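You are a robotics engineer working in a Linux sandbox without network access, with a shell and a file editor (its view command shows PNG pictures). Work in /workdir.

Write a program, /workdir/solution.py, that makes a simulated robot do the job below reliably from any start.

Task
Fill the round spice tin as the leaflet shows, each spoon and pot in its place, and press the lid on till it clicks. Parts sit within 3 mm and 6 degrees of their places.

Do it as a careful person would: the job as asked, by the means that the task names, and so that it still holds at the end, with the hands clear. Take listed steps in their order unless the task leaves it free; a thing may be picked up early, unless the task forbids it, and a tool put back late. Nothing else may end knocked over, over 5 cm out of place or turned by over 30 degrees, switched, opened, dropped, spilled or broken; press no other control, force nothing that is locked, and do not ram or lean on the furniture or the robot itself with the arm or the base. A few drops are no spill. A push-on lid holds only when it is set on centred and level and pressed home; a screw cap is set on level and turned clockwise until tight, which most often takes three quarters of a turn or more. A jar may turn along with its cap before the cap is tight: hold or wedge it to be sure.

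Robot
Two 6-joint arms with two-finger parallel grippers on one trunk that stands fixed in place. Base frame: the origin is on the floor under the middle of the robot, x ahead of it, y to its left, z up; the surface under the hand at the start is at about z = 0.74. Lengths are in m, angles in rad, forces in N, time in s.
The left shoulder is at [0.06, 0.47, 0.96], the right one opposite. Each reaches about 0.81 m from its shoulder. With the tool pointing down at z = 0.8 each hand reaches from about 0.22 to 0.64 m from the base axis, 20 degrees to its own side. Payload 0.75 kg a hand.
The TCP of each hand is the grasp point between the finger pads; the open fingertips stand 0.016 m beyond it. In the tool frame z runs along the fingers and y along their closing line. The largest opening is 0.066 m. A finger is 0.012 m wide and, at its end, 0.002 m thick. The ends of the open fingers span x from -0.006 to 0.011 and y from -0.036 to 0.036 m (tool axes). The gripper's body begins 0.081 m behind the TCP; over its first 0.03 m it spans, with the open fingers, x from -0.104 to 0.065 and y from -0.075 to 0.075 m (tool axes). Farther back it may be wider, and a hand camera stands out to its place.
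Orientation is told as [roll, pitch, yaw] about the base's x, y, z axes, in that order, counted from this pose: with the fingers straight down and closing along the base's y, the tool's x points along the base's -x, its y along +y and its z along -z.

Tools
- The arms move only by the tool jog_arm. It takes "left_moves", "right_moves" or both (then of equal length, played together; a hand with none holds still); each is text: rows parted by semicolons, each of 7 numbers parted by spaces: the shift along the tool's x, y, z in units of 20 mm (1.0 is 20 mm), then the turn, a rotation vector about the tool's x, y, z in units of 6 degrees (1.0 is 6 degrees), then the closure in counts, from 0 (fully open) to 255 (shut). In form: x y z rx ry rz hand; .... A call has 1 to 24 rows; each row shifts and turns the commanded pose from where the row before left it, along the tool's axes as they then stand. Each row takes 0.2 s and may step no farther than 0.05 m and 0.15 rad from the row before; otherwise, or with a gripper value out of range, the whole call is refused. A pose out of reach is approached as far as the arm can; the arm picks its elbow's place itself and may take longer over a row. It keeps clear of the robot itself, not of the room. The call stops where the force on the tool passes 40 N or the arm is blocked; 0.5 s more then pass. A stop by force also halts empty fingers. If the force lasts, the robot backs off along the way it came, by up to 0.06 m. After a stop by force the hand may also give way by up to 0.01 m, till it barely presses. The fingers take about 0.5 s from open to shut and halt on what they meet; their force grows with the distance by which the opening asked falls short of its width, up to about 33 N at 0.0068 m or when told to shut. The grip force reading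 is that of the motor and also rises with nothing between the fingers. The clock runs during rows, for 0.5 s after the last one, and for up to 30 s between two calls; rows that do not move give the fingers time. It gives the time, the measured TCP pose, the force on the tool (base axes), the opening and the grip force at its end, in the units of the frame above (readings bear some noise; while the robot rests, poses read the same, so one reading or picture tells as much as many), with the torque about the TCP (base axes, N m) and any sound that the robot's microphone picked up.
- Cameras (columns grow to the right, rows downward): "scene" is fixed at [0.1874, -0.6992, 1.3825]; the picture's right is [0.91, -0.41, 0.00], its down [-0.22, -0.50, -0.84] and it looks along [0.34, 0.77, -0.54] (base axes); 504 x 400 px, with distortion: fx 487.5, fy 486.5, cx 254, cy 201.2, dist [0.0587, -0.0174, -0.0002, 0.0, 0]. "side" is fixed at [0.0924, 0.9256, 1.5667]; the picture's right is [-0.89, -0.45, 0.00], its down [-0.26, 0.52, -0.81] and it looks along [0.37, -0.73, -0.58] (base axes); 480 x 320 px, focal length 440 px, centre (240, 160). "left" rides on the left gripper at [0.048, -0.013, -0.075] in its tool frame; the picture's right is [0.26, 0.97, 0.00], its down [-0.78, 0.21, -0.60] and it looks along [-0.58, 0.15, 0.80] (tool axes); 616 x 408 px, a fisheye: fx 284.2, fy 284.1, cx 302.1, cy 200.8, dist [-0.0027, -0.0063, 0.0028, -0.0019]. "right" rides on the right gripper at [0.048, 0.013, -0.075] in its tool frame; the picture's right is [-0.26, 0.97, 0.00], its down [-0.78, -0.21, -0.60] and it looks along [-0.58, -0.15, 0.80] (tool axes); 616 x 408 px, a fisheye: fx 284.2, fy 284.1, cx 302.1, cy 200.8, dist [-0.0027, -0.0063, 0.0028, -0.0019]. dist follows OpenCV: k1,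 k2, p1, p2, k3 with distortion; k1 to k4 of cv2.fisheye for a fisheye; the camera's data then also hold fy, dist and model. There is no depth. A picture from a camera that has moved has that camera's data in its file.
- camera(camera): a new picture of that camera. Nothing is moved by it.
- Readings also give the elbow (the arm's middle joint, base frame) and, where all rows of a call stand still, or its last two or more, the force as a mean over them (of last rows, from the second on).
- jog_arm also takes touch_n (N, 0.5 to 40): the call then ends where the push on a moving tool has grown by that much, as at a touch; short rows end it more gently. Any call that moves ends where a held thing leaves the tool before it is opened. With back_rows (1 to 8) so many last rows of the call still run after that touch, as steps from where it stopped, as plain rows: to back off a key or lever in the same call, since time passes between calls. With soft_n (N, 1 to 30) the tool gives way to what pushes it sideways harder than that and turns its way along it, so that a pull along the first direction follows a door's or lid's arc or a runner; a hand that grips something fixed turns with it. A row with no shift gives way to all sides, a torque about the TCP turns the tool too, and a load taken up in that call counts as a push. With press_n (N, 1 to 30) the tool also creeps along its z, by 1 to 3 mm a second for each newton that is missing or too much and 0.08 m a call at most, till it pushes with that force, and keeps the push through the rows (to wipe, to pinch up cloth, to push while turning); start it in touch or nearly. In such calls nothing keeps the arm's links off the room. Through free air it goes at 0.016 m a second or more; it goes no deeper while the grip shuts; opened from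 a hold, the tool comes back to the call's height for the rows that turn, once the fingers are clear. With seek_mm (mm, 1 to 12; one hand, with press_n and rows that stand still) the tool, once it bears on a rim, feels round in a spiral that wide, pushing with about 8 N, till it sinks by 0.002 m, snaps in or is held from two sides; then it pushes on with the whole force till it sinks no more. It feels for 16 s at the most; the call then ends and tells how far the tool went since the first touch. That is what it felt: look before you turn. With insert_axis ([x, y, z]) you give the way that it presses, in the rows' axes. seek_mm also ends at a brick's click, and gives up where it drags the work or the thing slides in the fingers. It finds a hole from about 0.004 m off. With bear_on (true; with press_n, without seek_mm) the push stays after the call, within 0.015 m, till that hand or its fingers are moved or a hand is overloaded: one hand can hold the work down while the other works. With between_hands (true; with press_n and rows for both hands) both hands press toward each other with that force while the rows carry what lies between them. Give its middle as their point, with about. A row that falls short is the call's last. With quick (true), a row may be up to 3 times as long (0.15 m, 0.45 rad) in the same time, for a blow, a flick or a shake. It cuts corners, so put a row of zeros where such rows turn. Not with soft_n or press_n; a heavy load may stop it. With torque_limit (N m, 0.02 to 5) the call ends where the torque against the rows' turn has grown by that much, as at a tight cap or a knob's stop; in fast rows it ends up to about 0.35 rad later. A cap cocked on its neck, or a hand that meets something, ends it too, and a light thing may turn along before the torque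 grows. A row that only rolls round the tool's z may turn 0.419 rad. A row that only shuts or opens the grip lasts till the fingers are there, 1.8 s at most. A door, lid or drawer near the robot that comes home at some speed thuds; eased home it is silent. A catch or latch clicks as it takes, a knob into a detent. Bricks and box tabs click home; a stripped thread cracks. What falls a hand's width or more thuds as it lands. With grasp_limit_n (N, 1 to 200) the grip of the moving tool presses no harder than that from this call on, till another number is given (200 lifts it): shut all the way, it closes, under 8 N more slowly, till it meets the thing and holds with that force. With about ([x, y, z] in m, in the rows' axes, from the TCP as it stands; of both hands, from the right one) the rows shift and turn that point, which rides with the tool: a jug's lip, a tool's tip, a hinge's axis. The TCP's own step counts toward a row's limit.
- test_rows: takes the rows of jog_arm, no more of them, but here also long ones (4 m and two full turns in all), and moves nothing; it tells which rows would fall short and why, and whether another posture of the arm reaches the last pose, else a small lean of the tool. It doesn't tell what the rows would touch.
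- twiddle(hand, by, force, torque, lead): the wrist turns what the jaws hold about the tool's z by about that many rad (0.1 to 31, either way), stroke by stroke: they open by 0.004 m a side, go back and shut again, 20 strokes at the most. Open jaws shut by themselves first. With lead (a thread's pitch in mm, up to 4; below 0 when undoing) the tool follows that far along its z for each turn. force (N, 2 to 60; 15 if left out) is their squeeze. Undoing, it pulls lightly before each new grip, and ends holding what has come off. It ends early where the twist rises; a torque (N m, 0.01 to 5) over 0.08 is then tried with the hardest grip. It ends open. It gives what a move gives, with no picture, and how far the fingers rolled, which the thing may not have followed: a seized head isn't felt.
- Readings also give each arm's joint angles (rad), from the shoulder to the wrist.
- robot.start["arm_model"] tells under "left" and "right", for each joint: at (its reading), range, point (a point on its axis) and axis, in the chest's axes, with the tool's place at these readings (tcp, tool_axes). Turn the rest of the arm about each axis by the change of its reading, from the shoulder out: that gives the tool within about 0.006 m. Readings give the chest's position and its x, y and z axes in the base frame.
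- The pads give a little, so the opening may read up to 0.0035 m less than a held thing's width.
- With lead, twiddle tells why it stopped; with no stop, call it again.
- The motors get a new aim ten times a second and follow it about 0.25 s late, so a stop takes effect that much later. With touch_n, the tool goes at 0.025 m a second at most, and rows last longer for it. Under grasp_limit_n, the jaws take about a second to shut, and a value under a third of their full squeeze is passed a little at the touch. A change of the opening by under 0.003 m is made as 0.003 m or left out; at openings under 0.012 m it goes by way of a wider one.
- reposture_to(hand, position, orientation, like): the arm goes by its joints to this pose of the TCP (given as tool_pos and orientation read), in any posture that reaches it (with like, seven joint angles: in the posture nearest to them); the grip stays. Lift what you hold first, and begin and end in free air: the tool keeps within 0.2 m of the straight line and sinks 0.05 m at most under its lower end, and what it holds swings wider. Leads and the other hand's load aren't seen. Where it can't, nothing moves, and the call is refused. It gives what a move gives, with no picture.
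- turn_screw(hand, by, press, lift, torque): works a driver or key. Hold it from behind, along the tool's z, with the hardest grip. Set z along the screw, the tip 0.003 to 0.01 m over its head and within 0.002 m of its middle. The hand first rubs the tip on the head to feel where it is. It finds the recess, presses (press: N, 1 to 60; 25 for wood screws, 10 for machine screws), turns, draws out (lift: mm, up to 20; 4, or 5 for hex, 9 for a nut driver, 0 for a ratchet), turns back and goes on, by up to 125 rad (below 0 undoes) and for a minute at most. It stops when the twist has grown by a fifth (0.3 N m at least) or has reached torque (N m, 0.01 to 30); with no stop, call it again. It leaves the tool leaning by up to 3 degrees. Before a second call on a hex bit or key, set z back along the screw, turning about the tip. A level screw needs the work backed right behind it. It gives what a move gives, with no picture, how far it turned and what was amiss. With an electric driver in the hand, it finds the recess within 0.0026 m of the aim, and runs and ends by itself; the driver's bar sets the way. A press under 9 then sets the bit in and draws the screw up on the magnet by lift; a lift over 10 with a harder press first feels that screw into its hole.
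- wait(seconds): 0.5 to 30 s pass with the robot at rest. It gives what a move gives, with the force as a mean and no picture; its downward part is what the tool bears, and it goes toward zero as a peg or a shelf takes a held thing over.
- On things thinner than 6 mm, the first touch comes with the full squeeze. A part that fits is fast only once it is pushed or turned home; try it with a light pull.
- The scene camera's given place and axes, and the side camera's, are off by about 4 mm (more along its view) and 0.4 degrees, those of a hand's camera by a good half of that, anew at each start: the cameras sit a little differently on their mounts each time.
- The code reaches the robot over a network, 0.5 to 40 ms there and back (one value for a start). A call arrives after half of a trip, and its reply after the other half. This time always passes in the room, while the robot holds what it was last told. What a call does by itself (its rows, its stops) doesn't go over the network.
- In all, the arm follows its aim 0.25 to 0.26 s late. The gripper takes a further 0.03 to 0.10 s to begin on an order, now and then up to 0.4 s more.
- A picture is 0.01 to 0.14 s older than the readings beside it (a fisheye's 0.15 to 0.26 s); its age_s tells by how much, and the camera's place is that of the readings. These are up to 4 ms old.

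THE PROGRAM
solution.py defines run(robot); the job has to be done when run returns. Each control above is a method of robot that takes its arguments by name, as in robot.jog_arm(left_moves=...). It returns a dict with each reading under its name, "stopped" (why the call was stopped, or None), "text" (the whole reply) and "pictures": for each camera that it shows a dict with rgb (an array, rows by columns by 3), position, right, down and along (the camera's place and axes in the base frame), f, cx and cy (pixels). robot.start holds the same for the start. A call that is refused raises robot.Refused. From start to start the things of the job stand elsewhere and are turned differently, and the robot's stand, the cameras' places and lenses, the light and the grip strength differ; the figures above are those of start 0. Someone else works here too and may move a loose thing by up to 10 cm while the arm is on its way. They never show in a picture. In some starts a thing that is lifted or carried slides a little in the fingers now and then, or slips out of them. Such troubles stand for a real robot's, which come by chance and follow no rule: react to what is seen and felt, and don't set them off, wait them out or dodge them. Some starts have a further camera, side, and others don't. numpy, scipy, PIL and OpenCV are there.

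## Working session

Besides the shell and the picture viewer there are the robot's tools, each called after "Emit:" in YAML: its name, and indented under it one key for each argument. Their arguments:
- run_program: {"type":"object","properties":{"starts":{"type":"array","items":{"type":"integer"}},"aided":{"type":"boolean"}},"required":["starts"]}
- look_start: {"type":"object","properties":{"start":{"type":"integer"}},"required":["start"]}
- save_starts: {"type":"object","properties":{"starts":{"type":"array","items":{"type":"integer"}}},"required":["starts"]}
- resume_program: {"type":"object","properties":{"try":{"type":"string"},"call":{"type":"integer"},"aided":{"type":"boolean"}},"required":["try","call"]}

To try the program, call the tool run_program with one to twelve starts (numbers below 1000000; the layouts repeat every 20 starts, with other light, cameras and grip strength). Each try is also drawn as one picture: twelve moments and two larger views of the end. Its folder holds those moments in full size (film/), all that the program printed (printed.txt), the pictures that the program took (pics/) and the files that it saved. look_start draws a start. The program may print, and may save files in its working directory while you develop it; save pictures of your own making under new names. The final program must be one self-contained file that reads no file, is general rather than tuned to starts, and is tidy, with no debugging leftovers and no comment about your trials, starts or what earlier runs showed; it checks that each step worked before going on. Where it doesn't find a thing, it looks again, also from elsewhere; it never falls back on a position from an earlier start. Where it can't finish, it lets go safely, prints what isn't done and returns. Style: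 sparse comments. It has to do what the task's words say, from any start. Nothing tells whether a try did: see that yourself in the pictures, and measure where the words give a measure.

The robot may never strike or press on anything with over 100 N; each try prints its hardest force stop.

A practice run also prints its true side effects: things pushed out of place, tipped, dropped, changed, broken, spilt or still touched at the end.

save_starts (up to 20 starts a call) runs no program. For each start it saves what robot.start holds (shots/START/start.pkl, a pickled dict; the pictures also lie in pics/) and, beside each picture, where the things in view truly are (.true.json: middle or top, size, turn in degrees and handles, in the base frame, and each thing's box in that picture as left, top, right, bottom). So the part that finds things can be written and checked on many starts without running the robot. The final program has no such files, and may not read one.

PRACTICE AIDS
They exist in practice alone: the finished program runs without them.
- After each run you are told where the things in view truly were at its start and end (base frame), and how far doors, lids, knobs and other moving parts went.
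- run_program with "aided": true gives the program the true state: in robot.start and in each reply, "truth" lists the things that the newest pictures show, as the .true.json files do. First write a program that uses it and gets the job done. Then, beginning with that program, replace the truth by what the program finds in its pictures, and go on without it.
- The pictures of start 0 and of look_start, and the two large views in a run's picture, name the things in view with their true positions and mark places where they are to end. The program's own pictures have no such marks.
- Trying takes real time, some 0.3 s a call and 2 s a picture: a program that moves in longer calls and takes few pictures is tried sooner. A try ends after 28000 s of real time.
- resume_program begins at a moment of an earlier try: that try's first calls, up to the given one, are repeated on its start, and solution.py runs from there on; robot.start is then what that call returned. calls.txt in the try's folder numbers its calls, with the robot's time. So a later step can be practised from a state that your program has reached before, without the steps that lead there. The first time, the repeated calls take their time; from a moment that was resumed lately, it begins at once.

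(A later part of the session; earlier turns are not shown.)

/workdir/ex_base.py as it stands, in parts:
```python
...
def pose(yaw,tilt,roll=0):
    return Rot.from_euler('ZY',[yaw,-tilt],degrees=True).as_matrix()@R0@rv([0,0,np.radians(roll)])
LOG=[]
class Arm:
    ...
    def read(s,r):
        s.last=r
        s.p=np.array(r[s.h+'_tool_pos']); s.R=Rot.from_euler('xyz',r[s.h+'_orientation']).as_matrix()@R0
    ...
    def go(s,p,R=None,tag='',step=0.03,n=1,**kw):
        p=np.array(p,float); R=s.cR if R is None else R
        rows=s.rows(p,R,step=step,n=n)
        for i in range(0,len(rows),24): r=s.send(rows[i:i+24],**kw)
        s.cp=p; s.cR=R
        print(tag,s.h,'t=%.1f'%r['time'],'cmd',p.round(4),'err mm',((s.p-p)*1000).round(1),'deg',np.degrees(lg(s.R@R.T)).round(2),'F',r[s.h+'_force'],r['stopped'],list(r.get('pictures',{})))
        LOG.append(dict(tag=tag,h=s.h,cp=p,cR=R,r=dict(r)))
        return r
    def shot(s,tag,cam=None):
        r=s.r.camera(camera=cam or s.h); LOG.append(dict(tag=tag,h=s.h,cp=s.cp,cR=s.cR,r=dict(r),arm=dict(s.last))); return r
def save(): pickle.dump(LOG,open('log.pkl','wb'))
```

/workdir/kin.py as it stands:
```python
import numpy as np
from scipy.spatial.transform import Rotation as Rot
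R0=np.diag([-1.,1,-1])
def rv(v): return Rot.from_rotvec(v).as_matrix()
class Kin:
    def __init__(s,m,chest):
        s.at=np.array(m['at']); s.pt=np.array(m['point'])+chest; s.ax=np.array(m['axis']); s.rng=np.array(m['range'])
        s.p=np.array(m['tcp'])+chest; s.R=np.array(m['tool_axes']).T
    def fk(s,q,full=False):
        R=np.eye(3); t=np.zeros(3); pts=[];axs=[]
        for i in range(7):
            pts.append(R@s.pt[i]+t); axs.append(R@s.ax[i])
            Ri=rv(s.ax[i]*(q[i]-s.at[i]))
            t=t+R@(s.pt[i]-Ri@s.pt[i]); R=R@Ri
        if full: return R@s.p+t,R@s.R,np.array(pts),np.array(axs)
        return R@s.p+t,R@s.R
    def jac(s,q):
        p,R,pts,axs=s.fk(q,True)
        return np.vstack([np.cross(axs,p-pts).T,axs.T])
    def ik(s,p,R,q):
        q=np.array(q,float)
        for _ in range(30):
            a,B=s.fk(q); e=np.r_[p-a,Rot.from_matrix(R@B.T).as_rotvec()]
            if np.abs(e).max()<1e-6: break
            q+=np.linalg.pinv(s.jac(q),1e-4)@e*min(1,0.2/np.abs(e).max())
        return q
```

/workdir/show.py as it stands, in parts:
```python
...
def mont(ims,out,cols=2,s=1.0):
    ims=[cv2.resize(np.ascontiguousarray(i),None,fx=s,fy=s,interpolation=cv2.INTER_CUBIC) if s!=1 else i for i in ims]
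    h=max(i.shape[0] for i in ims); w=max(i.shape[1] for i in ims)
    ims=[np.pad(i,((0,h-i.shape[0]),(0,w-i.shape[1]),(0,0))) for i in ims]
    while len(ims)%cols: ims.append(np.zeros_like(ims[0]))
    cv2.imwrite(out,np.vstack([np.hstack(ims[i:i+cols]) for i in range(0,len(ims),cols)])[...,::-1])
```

```bash
cd /workdir; cat > ex2.py <<'E'
def run(robot):
    st=robot.start
    LOG.append(dict(tag='start',r=dict(st)))
    L=Arm(robot,'left'); R=Arm(robot,'right')
    for a in (L,R): a.k=Kin(st['arm_model'][a.h],np.array(st['chest position']))
    def wait(a,t=0.5,tag='wait'):
        r=robot.wait(seconds=t); a.read(r); LOG.append(dict(tag=tag,h=a.h,cp=a.cp,cR=a.cR,r=dict(r)))
    def stairs(a,tag):
        q0=a.k.ik(a.cp,a.cR,a.last[a.h+'_joint angles'])
        sg=np.array([1,1,0,-1,1,1,1.])
        seq=list(range(-1,-13,-1))+list(range(-11,6))+list(range(4,-1,-1))
        for n,i in enumerate(seq):
            a.go(*a.k.fk(q0+sg*i*0.007),tag='stair'+tag)
            if n in (11,28): wait(a,1); a.shot('cal')
    def cal(a,p,Rm):
        a.go(p,Rm,'move'); wait(a); wait(a); wait(a,1); a.shot('cal')
    T={t['name']:t for t in st['truth']}
    cx,cy=T['spice tin']['centre'][:2]
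    try:
        L.go([0.33,0.25,1.0],pose(0,0),'park')
        cal(R,[cx-0.04,cy,0.92],pose(0,0)); stairs(R,'R0')
        for d,y,t in [((0,0,0.86),0,0),((-0.04,0,0.84),45,0),((0,-0.03,0.86),90,0),((0,0.02,0.86),-45,0),((0,0.03,0.86),-90,0),((-0.02,0,0.90),45,0),((-0.02,-0.02,0.86),45,25),((0.04,0.05,0.87),45,25),((0,0,0.88),15,30),((-0.05,0,1.0),0,0)]:
            cal(R,[cx+d[0],cy+d[1],d[2]],pose(y,t))
        R.go([0.40,-0.12,0.98],pose(90,30),'view'); L.go([0.45,0.12,0.93],pose(0,0),'view'); wait(L,1); R.shot('viewL')
        L.g=255; L.go([0.45,0.12,0.93],pose(0,0),'view',n=4); wait(L,1); R.shot('viewL')
        L.g=0; L.go([0.45,0.12,0.93],pose(-90,0),'view',n=4); wait(L,1); R.shot('viewL')
        L.g=150; L.go([0.45,0.12,0.93],pose(-90,0),'view',n=4); wait(L,1); R.shot('viewL')
        L.g=0
        R.go([0.33,-0.33,1.0],pose(0,0),'park')
        cal(L,[cx-0.02,cy+0.06,0.92],pose(-60,30)); stairs(L,'L0')
        for d,y,t in [((0,0.02,0.87),-60,35),((-0.05,0.03,0.86),-65,35),((-0.05,-0.02,0.87),-65,50),((-0.03,0.07,0.86),-40,30),((-0.03,0.07,0.86),-85,30),((-0.02,0.10,0.88),-60,5),((-0.06,0.12,0.98),-60,0),((0.04,0.06,0.87),-60,35)]:
            cal(L,[cx+d[0],cy+d[1],d[2]],pose(y,t))
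        L.go([0.45,0.12,0.95],pose(-30,20),'move')
        cal(L,[0.63,0.10,0.87],pose(-32,45)); stairs(L,'L1')
        L.go([0.40,0.15,1.0],pose(0,0),'move')
    finally: save()
E
cat ex_base.py kin.py ex2.py > solution.py
```

```text
(no output)
```

Emit:
run_program:
  starts: [0,3,5]
  aided: true

```text
start 0: the program ran to its end; ended at 227 s after 236 calls; force stops 0; side effects: none; picture: runs/004_start0/film.png
truly, at the start (base frame, m): spice tin middle [0.422, -0.116, 0.762], turned -85.0 degrees; salt pot middle [0.403, 0.117, 0.767], turned 82.0 degrees; chilli pot middle [0.502, 0.047, 0.767], turned 90.0 degrees; turmeric pot middle [0.304, 0.123, 0.767], turned 108.0 degrees; cardamom pot middle [0.294, 0.043, 0.767], turned 87.0 degrees; cumin pot middle [0.556, 0.143, 0.767], turned 91.0 degrees; pepper pot middle [0.403, 0.04, 0.767], turned 110.0 degrees; coriander pot middle [0.486, 0.147, 0.767], turned 85.0 degrees; spice spoon middle [0.65, 0.121, 0.779], turned -86.0 degrees; spice spoon middle [0.655, 0.051, 0.779], turned -86.0 degrees; spice tin lid middle [0.668, -0.134, 0.772], turned 91.0 degrees; mister pump middle [0.409, 0.215, 0.817], turned -90.0 degrees; mister cap middle [0.33, 0.225, 0.765], turned 90.0 degrees; spray button middle [0.33, 0.288, 0.756], turned -90.0 degrees; mister bottle middle [0.39, 0.362, 0.81], turned -90.0 degrees; mister collar middle [0.41, 0.28, 0.76], turned 90.0 degrees
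truly, at the end (base frame, m): spice tin middle [0.422, -0.116, 0.762], turned -85.0 degrees; salt pot middle [0.403, 0.117, 0.767], turned 82.0 degrees; chilli pot middle [0.502, 0.047, 0.767], turned 90.0 degrees; turmeric pot middle [0.304, 0.123, 0.767], turned 108.0 degrees; cardamom pot middle [0.294, 0.043, 0.767], turned 87.0 degrees; cumin pot middle [0.556, 0.143, 0.767], turned 91.0 degrees; pepper pot middle [0.403, 0.04, 0.767], turned 110.0 degrees; coriander pot middle [0.486, 0.147, 0.767], turned 85.0 degrees; spice spoon middle [0.65, 0.121, 0.779], turned -86.0 degrees; spice spoon middle [0.655, 0.051, 0.779], turned -86.0 degrees; spice tin lid middle [0.668, -0.134, 0.772], turned 91.0 degrees; mister pump middle [0.409, 0.215, 0.817], turned -90.0 degrees; mister cap middle [0.33, 0.225, 0.765], turned 90.0 degrees; cone lid middle [0.317, -0.33, 0.75], turned 90.0 degrees; kulfi cone middle [0.426, -0.319, 0.764], turned -90.0 degrees; kulfi cone middle [0.426, -0.391, 0.764], turned -90.0 degrees
-13.8] deg [0.5  1.02 0.13] F [-3.9, 2.4, -1.2] None []
stairL1 left t=209.8 cmd [0.6501 0.1363 0.8926] err mm [ -2.4   3.4 -10.4] deg [0.37 0.98 0.03] F [-7.5, 5.1, -2.3] None []
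stairL1 left t=210.5 cmd [0.6478 0.1317 0.8898] err mm [-1.7  3.9 -6.8] deg [0.14 0.56 0.11] F [-8.2, 5.3, -1.4] None []
stairL1 left t=211.2 cmd [0.6454 0.1272 0.887 ] err mm [-1.5  3.6 -2.1] deg [-0.02  0.29  0.15] F [-5.6, 4.4, 0.6] None []
stairL1 left t=211.9 cmd [0.643  0.1226 0.8841] err mm [-1.5  3.3  1.9] deg [-0.23  0.1   0.22] F [-11.0, 6.7, 0.4] None []
stairL1 left t=212.6 cmd [0.6405 0.1181 0.8813] err mm [-1.  3.  3.] deg [-0.06 -0.16  0.27] F [-11.1, 7.2, -0.5] None []
stairL1 left t=213.3 cmd [0.638  0.1135 0.8785] err mm [-0.3  3.7  1.4] deg [-0.08  0.24  0.36] F [-12.0, 6.6, 1.1] None []
stairL1 left t=214.0 cmd [0.6354 0.109  0.8757] err mm [0.6 3.  1.3] deg [-0.21  0.15  0.03] F [-11.1, 7.1, 1.0] None []
stairL1 left t=214.9 cmd [0.6327 0.1045 0.8728] err mm [-0.5  1.6  2. ] deg [-0.25  0.05 -0.15] F [-10.3, 6.4, 0.4] None []
stairL1 left t=215.6 cmd [0.63 0.1  0.87] err mm [0.7 2.7 2.1] deg [-0.34  0.37  0.23] F [-11.6, 6.5, 0.0] None []
stairL1 left t=216.3 cmd [0.6272 0.0955 0.8672] err mm [-0.2  2.8  0.9] deg [-0.21  0.07  0.23] F [-9.3, 7.1, 2.2] None []
stairL1 left t=217.0 cmd [0.6244 0.0911 0.8644] err mm [0.3 2.3 1.6] deg [-0.07 -0.11  0.18] F [-11.1, 8.2, 1.1] None []
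stairL1 left t=217.7 cmd [0.6215 0.0866 0.8615] err mm [-0.2  3.4  1.6] deg [-0.23  0.26  0.2 ] F [-11.6, 7.7, -0.5] None []
stairL1 left t=218.4 cmd [0.6185 0.0822 0.8587] err mm [-1.2  1.9  1.6] deg [-0.11  0.    0.09] F [-11.4, 8.1, 1.5] None []
stairL1 left t=219.1 cmd [0.6155 0.0778 0.8559] err mm [-1.4  1.1  0.5] deg [-0.09  0.18  0.11] F [-11.9, 8.2, 0.0] None []
stairL1 left t=221.3 cmd [0.6185 0.0822 0.8587] err mm [-3.1 -2.1 -1.9] deg [-0.22  0.65  0.22] F [-4.8, 2.9, -0.2] None []
stairL1 left t=222.1 cmd [0.6215 0.0866 0.8615] err mm [-3.  -2.8 -4.6] deg [-0.09  0.84  0.16] F [1.5, -1.2, 0.4] None []
stairL1 left t=222.8 cmd [0.6244 0.0911 0.8644] err mm [-3.1 -1.8 -9.6] deg [0.27 0.95 0.  ] F [8.5, -6.1, 0.0] None []
stairL1 left t=223.4 cmd [0.6272 0.0955 0.8672] err mm [ -3.5  -0.8 -14.6] deg [0.44 1.55 0.03] F [10.4, -6.8, -0.5] None []
stairL1 left t=224.2 cmd [0.63 0.1  0.87] err mm [ -3.8  -0.5 -18.5] deg [0.49 1.88 0.04] F [11.4, -8.0, -1.9] None []
move left t=226.7 cmd [0.4  0.15 1.  ] err mm [  0.1   0.5 -12.3] deg [ 0.8   0.63 -0.12] F [2.0, -2.1, -2.2] None []

start 3: the program ran to its end; ended at 228 s after 236 calls; force stops 0; side effects: none; picture: runs/004_start3/film.png
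truly, at the start (base frame, m): spice tin middle [0.411, -0.119, 0.762], turned -78.0 degrees; salt pot middle [0.396, 0.145, 0.767], turned 105.0 degrees; chilli pot middle [0.534, 0.048, 0.767], turned 80.0 degrees; turmeric pot middle [0.301, 0.126, 0.767], turned 86.0 degrees; cardamom pot middle [0.328, 0.047, 0.767], turned 91.0 degrees; cumin pot middle [0.558, 0.143, 0.767], turned 80.0 degrees; pepper pot middle [0.447, 0.046, 0.767], turned 100.0 degrees; coriander pot middle [0.479, 0.141, 0.767], turned 80.0 degrees; spice spoon middle [0.661, 0.125, 0.779], turned -86.0 degrees; spice spoon middle [0.666, 0.055, 0.779], turned -86.0 degrees; spice tin lid middle [0.649, -0.115, 0.772], turned 90.0 degrees; mister pump middle [0.409, 0.215, 0.817], turned -90.0 degrees; mister cap middle [0.33, 0.225, 0.765], turned 90.0 degrees; kulfi cone middle [0.426, -0.319, 0.764], turned -90.0 degrees; spray button middle [0.33, 0.288, 0.756], turned -90.0 degrees; cone lid middle [0.317, -0.33, 0.75], turned 90.0 degrees
truly, at the end (base frame, m): spice tin middle [0.411, -0.119, 0.762], turned -78.0 degrees; salt pot middle [0.396, 0.145, 0.767], turned 105.0 degrees; chilli pot middle [0.534, 0.048, 0.767], turned 80.0 degrees; turmeric pot middle [0.301, 0.126, 0.767], turned 86.0 degrees; cardamom pot middle [0.328, 0.047, 0.767], turned 91.0 degrees; cumin pot middle [0.558, 0.143, 0.767], turned 80.0 degrees; pepper pot middle [0.447, 0.046, 0.767], turned 100.0 degrees; coriander pot middle [0.479, 0.141, 0.767], turned 80.0 degrees; spice spoon middle [0.661, 0.125, 0.779], turned -86.0 degrees; spice spoon middle [0.666, 0.055, 0.779], turned -86.0 degrees; spice tin lid middle [0.649, -0.115, 0.772], turned 90.0 degrees; mister pump middle [0.409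, 0.215, 0.817], turned -90.0 degrees; mister cap middle [0.33, 0.225, 0.765], turned 90.0 degrees; cone lid middle [0.317, -0.33, 0.75], turned 90.0 degrees; mister collar middle [0.41, 0.28, 0.76], turned 90.0 degrees; kulfi cone middle [0.426, -0.319, 0.764], turned -90.0 degrees
.1409 0.8955] err mm [ -1.9   4.1 -16.2] deg [0.29 1.7  0.3 ] F [-4.2, 2.9, -2.4] None []
stairL1 left t=210.8 cmd [0.6501 0.1363 0.8926] err mm [ -1.5   3.1 -10. ] deg [0.48 1.33 0.43] F [-6.4, 4.7, -0.9] None []
stairL1 left t=211.5 cmd [0.6478 0.1317 0.8898] err mm [-0.6  3.4 -6. ] deg [0.34 0.56 0.39] F [-2.8, 1.2, -0.8] None []
stairL1 left t=212.2 cmd [0.6454 0.1272 0.887 ] err mm [-0.2  2.7 -0.1] deg [-0.05  0.52  0.38] F [-9.8, 6.8, 0.3] None []
stairL1 left t=212.9 cmd [0.643  0.1226 0.8841] err mm [0.2 1.9 3.3] deg [-0.04  0.24  0.31] F [-10.4, 6.4, 0.9] None []
stairL1 left t=213.6 cmd [0.6405 0.1181 0.8813] err mm [0.1 1.7 3.5] deg [-0.1  -0.    0.32] F [-10.4, 7.5, 1.6] None []
stairL1 left t=214.3 cmd [0.638  0.1135 0.8785] err mm [0.2 2.7 3.7] deg [-0.04  0.08  0.37] F [-10.6, 7.6, 0.8] None []
stairL1 left t=215.0 cmd [0.6354 0.109  0.8757] err mm [0.  1.9 3.3] deg [0.02 0.2  0.08] F [-10.2, 6.2, 0.9] None []
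stairL1 left t=215.7 cmd [0.6327 0.1045 0.8728] err mm [0.4 2.  3.9] deg [-0.05 -0.08  0.21] F [-10.1, 7.5, 0.6] None []
stairL1 left t=216.4 cmd [0.63 0.1  0.87] err mm [1.  2.4 3.7] deg [0.08 0.05 0.13] F [-10.5, 7.7, 1.0] None []
stairL1 left t=217.3 cmd [0.6272 0.0955 0.8672] err mm [0.7 2.4 3.5] deg [-0.11  0.08  0.08] F [-10.8, 6.4, 1.6] None []
stairL1 left t=218.0 cmd [0.6244 0.0911 0.8644] err mm [0.3 2.1 3.7] deg [-0.02  0.05  0.03] F [-11.5, 8.4, 1.6] None []
stairL1 left t=218.7 cmd [0.6215 0.0866 0.8615] err mm [0.2 2.3 4.6] deg [ 0.2   0.01 -0.01] F [-9.9, 6.6, 0.9] None []
stairL1 left t=219.4 cmd [0.6185 0.0822 0.8587] err mm [0.8 3.1 4.3] deg [-0.18  0.04  0.01] F [-10.0, 8.6, 1.0] None []
stairL1 left t=220.1 cmd [0.6155 0.0778 0.8559] err mm [1.1 2.7 4.3] deg [ 0.   -0.    0.04] F [-10.7, 7.7, 0.9] None []
stairL1 left t=222.3 cmd [0.6185 0.0822 0.8587] err mm [-1.2 -1.6  1.5] deg [ 0.09  0.35 -0.2 ] F [-0.1, -0.2, 1.6] None []
stairL1 left t=223.0 cmd [0.6215 0.0866 0.8615] err mm [-0.1 -1.5 -0.8] deg [-0.27  0.61  0.18] F [5.0, -3.1, 0.7] None []
stairL1 left t=223.7 cmd [0.6244 0.0911 0.8644] err mm [-1.4 -1.2 -6.6] deg [0.21 0.85 0.12] F [6.6, -4.0, 0.4] None []
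stairL1 left t=224.4 cmd [0.6272 0.0955 0.8672] err mm [-0.7 -0.6 -9.8] deg [0.37 1.12 0.19] F [6.2, -5.3, -1.2] None []
stairL1 left t=225.2 cmd [0.63 0.1  0.87] err mm [ -1.8  -0.6 -14.9] deg [0.25 1.49 0.04] F [9.7, -7.4, -2.3] None []
move left t=227.7 cmd [0.4  0.15 1.  ] err mm [  3.    1.8 -17.5] deg [ 1.32  1.37 -0.36] F [-0.4, 0.3, -4.6] None []

start 5: the program ran to its end; ended at 228 s after 236 calls; force stops 0; side effects: none; picture: runs/004_start5/film.png
truly, at the start (base frame, m): spice tin middle [0.391, -0.125, 0.762], turned -93.0 degrees; salt pot middle [0.403, 0.143, 0.767], turned 106.0 degrees; chilli pot middle [0.524, 0.029, 0.767], turned 75.0 degrees; turmeric pot middle [0.313, 0.139, 0.767], turned 79.0 degrees; cardamom pot middle [0.319, 0.028, 0.767], turned 117.0 degrees; cumin pot middle [0.555, 0.141, 0.767], turned 95.0 degrees; pepper pot middle [0.406, 0.059, 0.767], turned 74.0 degrees; coriander pot middle [0.48, 0.141, 0.767], turned 77.0 degrees; spice spoon middle [0.685, 0.141, 0.779], turned -95.0 degrees; spice spoon middle [0.68, 0.071, 0.779], turned -95.0 degrees; spice tin lid middle [0.649, -0.136, 0.772], turned 91.0 degrees; mister pump middle [0.409, 0.215, 0.817], turned -90.0 degrees; mister cap middle [0.33, 0.225, 0.765], turned 90.0 degrees; spray button middle [0.33, 0.288, 0.756], turned -90.0 degrees; mister collar middle [0.41, 0.28, 0.76], turned 90.0 degrees; cone lid middle [0.317, -0.33, 0.75], turned 90.0 degrees
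truly, at the end (base frame, m): spice tin middle [0.391, -0.125, 0.762], turned -93.0 degrees; salt pot middle [0.403, 0.143, 0.767], turned 106.0 degrees; chilli pot middle [0.524, 0.029, 0.767], turned 75.0 degrees; turmeric pot middle [0.313, 0.139, 0.767], turned 79.0 degrees; cardamom pot middle [0.319, 0.028, 0.767], turned 117.0 degrees; cumin pot middle [0.555, 0.141, 0.767], turned 95.0 degrees; pepper pot middle [0.406, 0.059, 0.767], turned 74.0 degrees; coriander pot middle [0.48, 0.141, 0.767], turned 77.0 degrees; spice spoon middle [0.685, 0.141, 0.779], turned -95.0 degrees; spice spoon middle [0.68, 0.071, 0.779], turned -95.0 degrees; spice tin lid middle [0.649, -0.136, 0.772], turned 91.0 degrees; mister pump middle [0.409, 0.215, 0.817], turned -90.0 degrees; mister cap middle [0.33, 0.225, 0.765], turned 90.0 degrees; kulfi cone middle [0.426, -0.319, 0.764], turned -90.0 degrees; cone lid middle [0.317, -0.33, 0.75], turned 90.0 degrees; kulfi cone middle [0.426, -0.391, 0.764], turned -90.0 degrees
1 1.47 0.16] F [1.8, -0.6, -1.3] None []
stairL1 left t=210.9 cmd [0.6501 0.1363 0.8926] err mm [ -3.4   2.6 -10. ] deg [-0.    1.27  0.22] F [-6.6, 4.9, -1.8] None []
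stairL1 left t=211.6 cmd [0.6478 0.1317 0.8898] err mm [-3.9  1.5 -6.7] deg [-0.    1.02  0.38] F [-5.9, 3.5, -0.2] None []
stairL1 left t=212.3 cmd [0.6454 0.1272 0.887 ] err mm [-3.4  2.5 -3.3] deg [-0.02  0.49  0.31] F [-7.3, 4.6, 0.3] None []
stairL1 left t=213.0 cmd [0.643  0.1226 0.8841] err mm [-3.3  2.9 -0. ] deg [-0.29  0.28  0.05] F [-9.2, 7.3, 1.0] None []
stairL1 left t=213.7 cmd [0.6405 0.1181 0.8813] err mm [-3.   2.7  0.3] deg [-0.32  0.22  0.39] F [-9.5, 6.9, 0.6] None []
stairL1 left t=214.4 cmd [0.638  0.1135 0.8785] err mm [-2.9  3.2  0.8] deg [-0.14  0.28  0.22] F [-10.9, 6.8, 1.2] None []
stairL1 left t=215.2 cmd [0.6354 0.109  0.8756] err mm [-3.   2.5  0.3] deg [-0.21  0.36  0.03] F [-9.3, 5.7, 0.3] None []
stairL1 left t=215.9 cmd [0.6327 0.1045 0.8728] err mm [-2.   2.6  0.4] deg [-0.08  0.55  0.24] F [-9.9, 6.7, 0.5] None []
stairL1 left t=216.7 cmd [0.63 0.1  0.87] err mm [-1.5  3.7  0.6] deg [-0.21  0.36  0.35] F [-9.1, 7.3, 0.7] None []
stairL1 left t=217.4 cmd [0.6272 0.0955 0.8672] err mm [-1.4  2.1  0.9] deg [-0.15  0.17  0.11] F [-7.4, 4.3, 1.0] None []
stairL1 left t=218.1 cmd [0.6244 0.0911 0.8644] err mm [-1.2  2.3  1.1] deg [-0.1   0.24  0.04] F [-9.2, 6.6, 0.5] None []
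stairL1 left t=218.8 cmd [0.6215 0.0866 0.8615] err mm [-0.2  1.6  0.5] deg [-0.48  0.41  0.27] F [-9.8, 7.5, 0.5] None []
stairL1 left t=219.5 cmd [0.6185 0.0822 0.8587] err mm [-0.   1.5  0.6] deg [-0.42  0.04  0.33] F [-10.8, 7.2, 1.4] None []
stairL1 left t=220.2 cmd [0.6155 0.0778 0.8559] err mm [-0.3  1.8 -0. ] deg [-0.33  0.18  0.32] F [-8.0, 6.1, 0.9] None []
stairL1 left t=222.5 cmd [0.6185 0.0822 0.8587] err mm [-2.2 -1.4 -2.7] deg [-0.1   0.45 -0.16] F [-0.1, -0.6, 0.6] None []
stairL1 left t=223.3 cmd [0.6215 0.0866 0.8615] err mm [-2.6 -1.4 -7. ] deg [-0.04  0.94  0.05] F [5.4, -5.2, 1.7] None []
stairL1 left t=224.0 cmd [0.6244 0.0911 0.8644] err mm [ -2.9  -0.9 -10.8] deg [ 0.17  1.34 -0.16] F [6.2, -5.6, 0.3] None []
stairL1 left t=224.7 cmd [0.6272 0.0955 0.8672] err mm [ -4.   -2.2 -15.6] deg [-0.03  1.5  -0.27] F [8.5, -6.6, -1.7] None []
stairL1 left t=225.4 cmd [0.63 0.1  0.87] err mm [ -4.4  -1.8 -19.5] deg [0.14 1.89 0.16] F [11.2, -6.4, -1.1] None []
move left t=227.9 cmd [0.4  0.15 1.  ] err mm [  2.9   0.1 -11.3] deg [ 1.03  1.2  -0.3 ] F [1.4, 0.1, -3.8] None []
```

```bash
cd /workdir; python3 -c "import matplotlib" ; cat > an2.py <<'E'
import pickle, numpy as np, cv2
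from kin import *; from show import *
np.set_printoptions(precision=1,suppress=True,linewidth=150)
I=[0,1,3,4,5,6]
img=np.full((3*220,6*300,3),255,np.uint8)
for si,s in enumerate([0,3,5]):
  L=pickle.load(open(f'runs/004_start{s}/log.pkl','rb'))
  st=L[0]['r']; K={h:Kin(st['arm_model'][h],np.array(st['chest position'])) for h in ['left','right']}
  D={}; prev=None; W=[]
  for e in L[1:]:
    if 'taken' in e['r']: continue
    h=e['h']; r=e['r']; q=r[h+'_joint angles']
    qm=K[h].ik(np.array(r[h+'_tool_pos']),Rot.from_euler('xyz',r[h+'_orientation']).as_matrix()@R0,q); qc=K[h].ik(e['cp'],e['cR'],q)
    D.setdefault(e['tag'],[]).append(((qc-qm)*1000)[I])
    p=np.array(r[h+'_tool_pos'])
    if e['tag']=='wait' : W[-1].append(round(float(np.linalg.norm(p-prev)*1000),1))
    else: W.append([e['tag']])
    prev=p
  if s==0: print([w[1:] for w in W if len(w)>2])
  for ti,t in enumerate(['stairR0','stairL0','stairL1']):
    d=np.array(D[t])
    for j in range(6):
        cv2.line(img,(j*300,ti*220+110),(j*300+290,ti*220+110),(0,0,0))
        for g in (-40,-20,20,40): cv2.line(img,(j*300,ti*220+110-2*g),(j*300+290,ti*220+110-2*g),(220,220,220))
        cv2.polylines(img,[np.c_[j*300+np.arange(len(d))*8,ti*220+110-2*d[:,j]].astype(np.int32)],False,[(255,0,0),(0,160,0),(0,0,255)][si],1,cv2.LINE_AA)
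  if s==5: mont([np.clip(255*(list(e['r']['pictures'].values())[0]['rgb']/255.)**0.55,0,255).astype(np.uint8)[::-1,::-1] for e in L if e['tag']=='viewL'],'v/b.png',2,1.5)
cv2.imwrite('v/a.png',img)
E
python3 an2.py
```

```text
[[0.8, 0.4, 0.7], [1.8, 0.4, 0.6], [0.4, 0.2, 0.6], [0.8, 0.6, 0.7], [0.3, 0.2, 0.3], [0.2, 0.2, 0.2], [0.2, 0.2, 0.2], [0.2, 0.2, 0.5], [1.3, 0.4, 0.6], [0.8, 0.2, 0.4], [0.9, 0.3, 0.4], [0.5, 0.2, 0.3], [0.9, 0.3, 0.4], [1.1, 0.2, 0.4], [1.2, 0.4, 0.6], [1.8, 0.4, 0.7], [0.3, 0.2, 0.3], [0.1, 0.1, 0.2], [1.7, 0.7, 0.7], [1.2, 0.5, 0.8], [1.2, 0.2, 0.2]]Traceback (most recent call last):
  File "<string>", line 1, in <module>
    import matplotlib
ModuleNotFoundError: No module named 'matplotlib'
```

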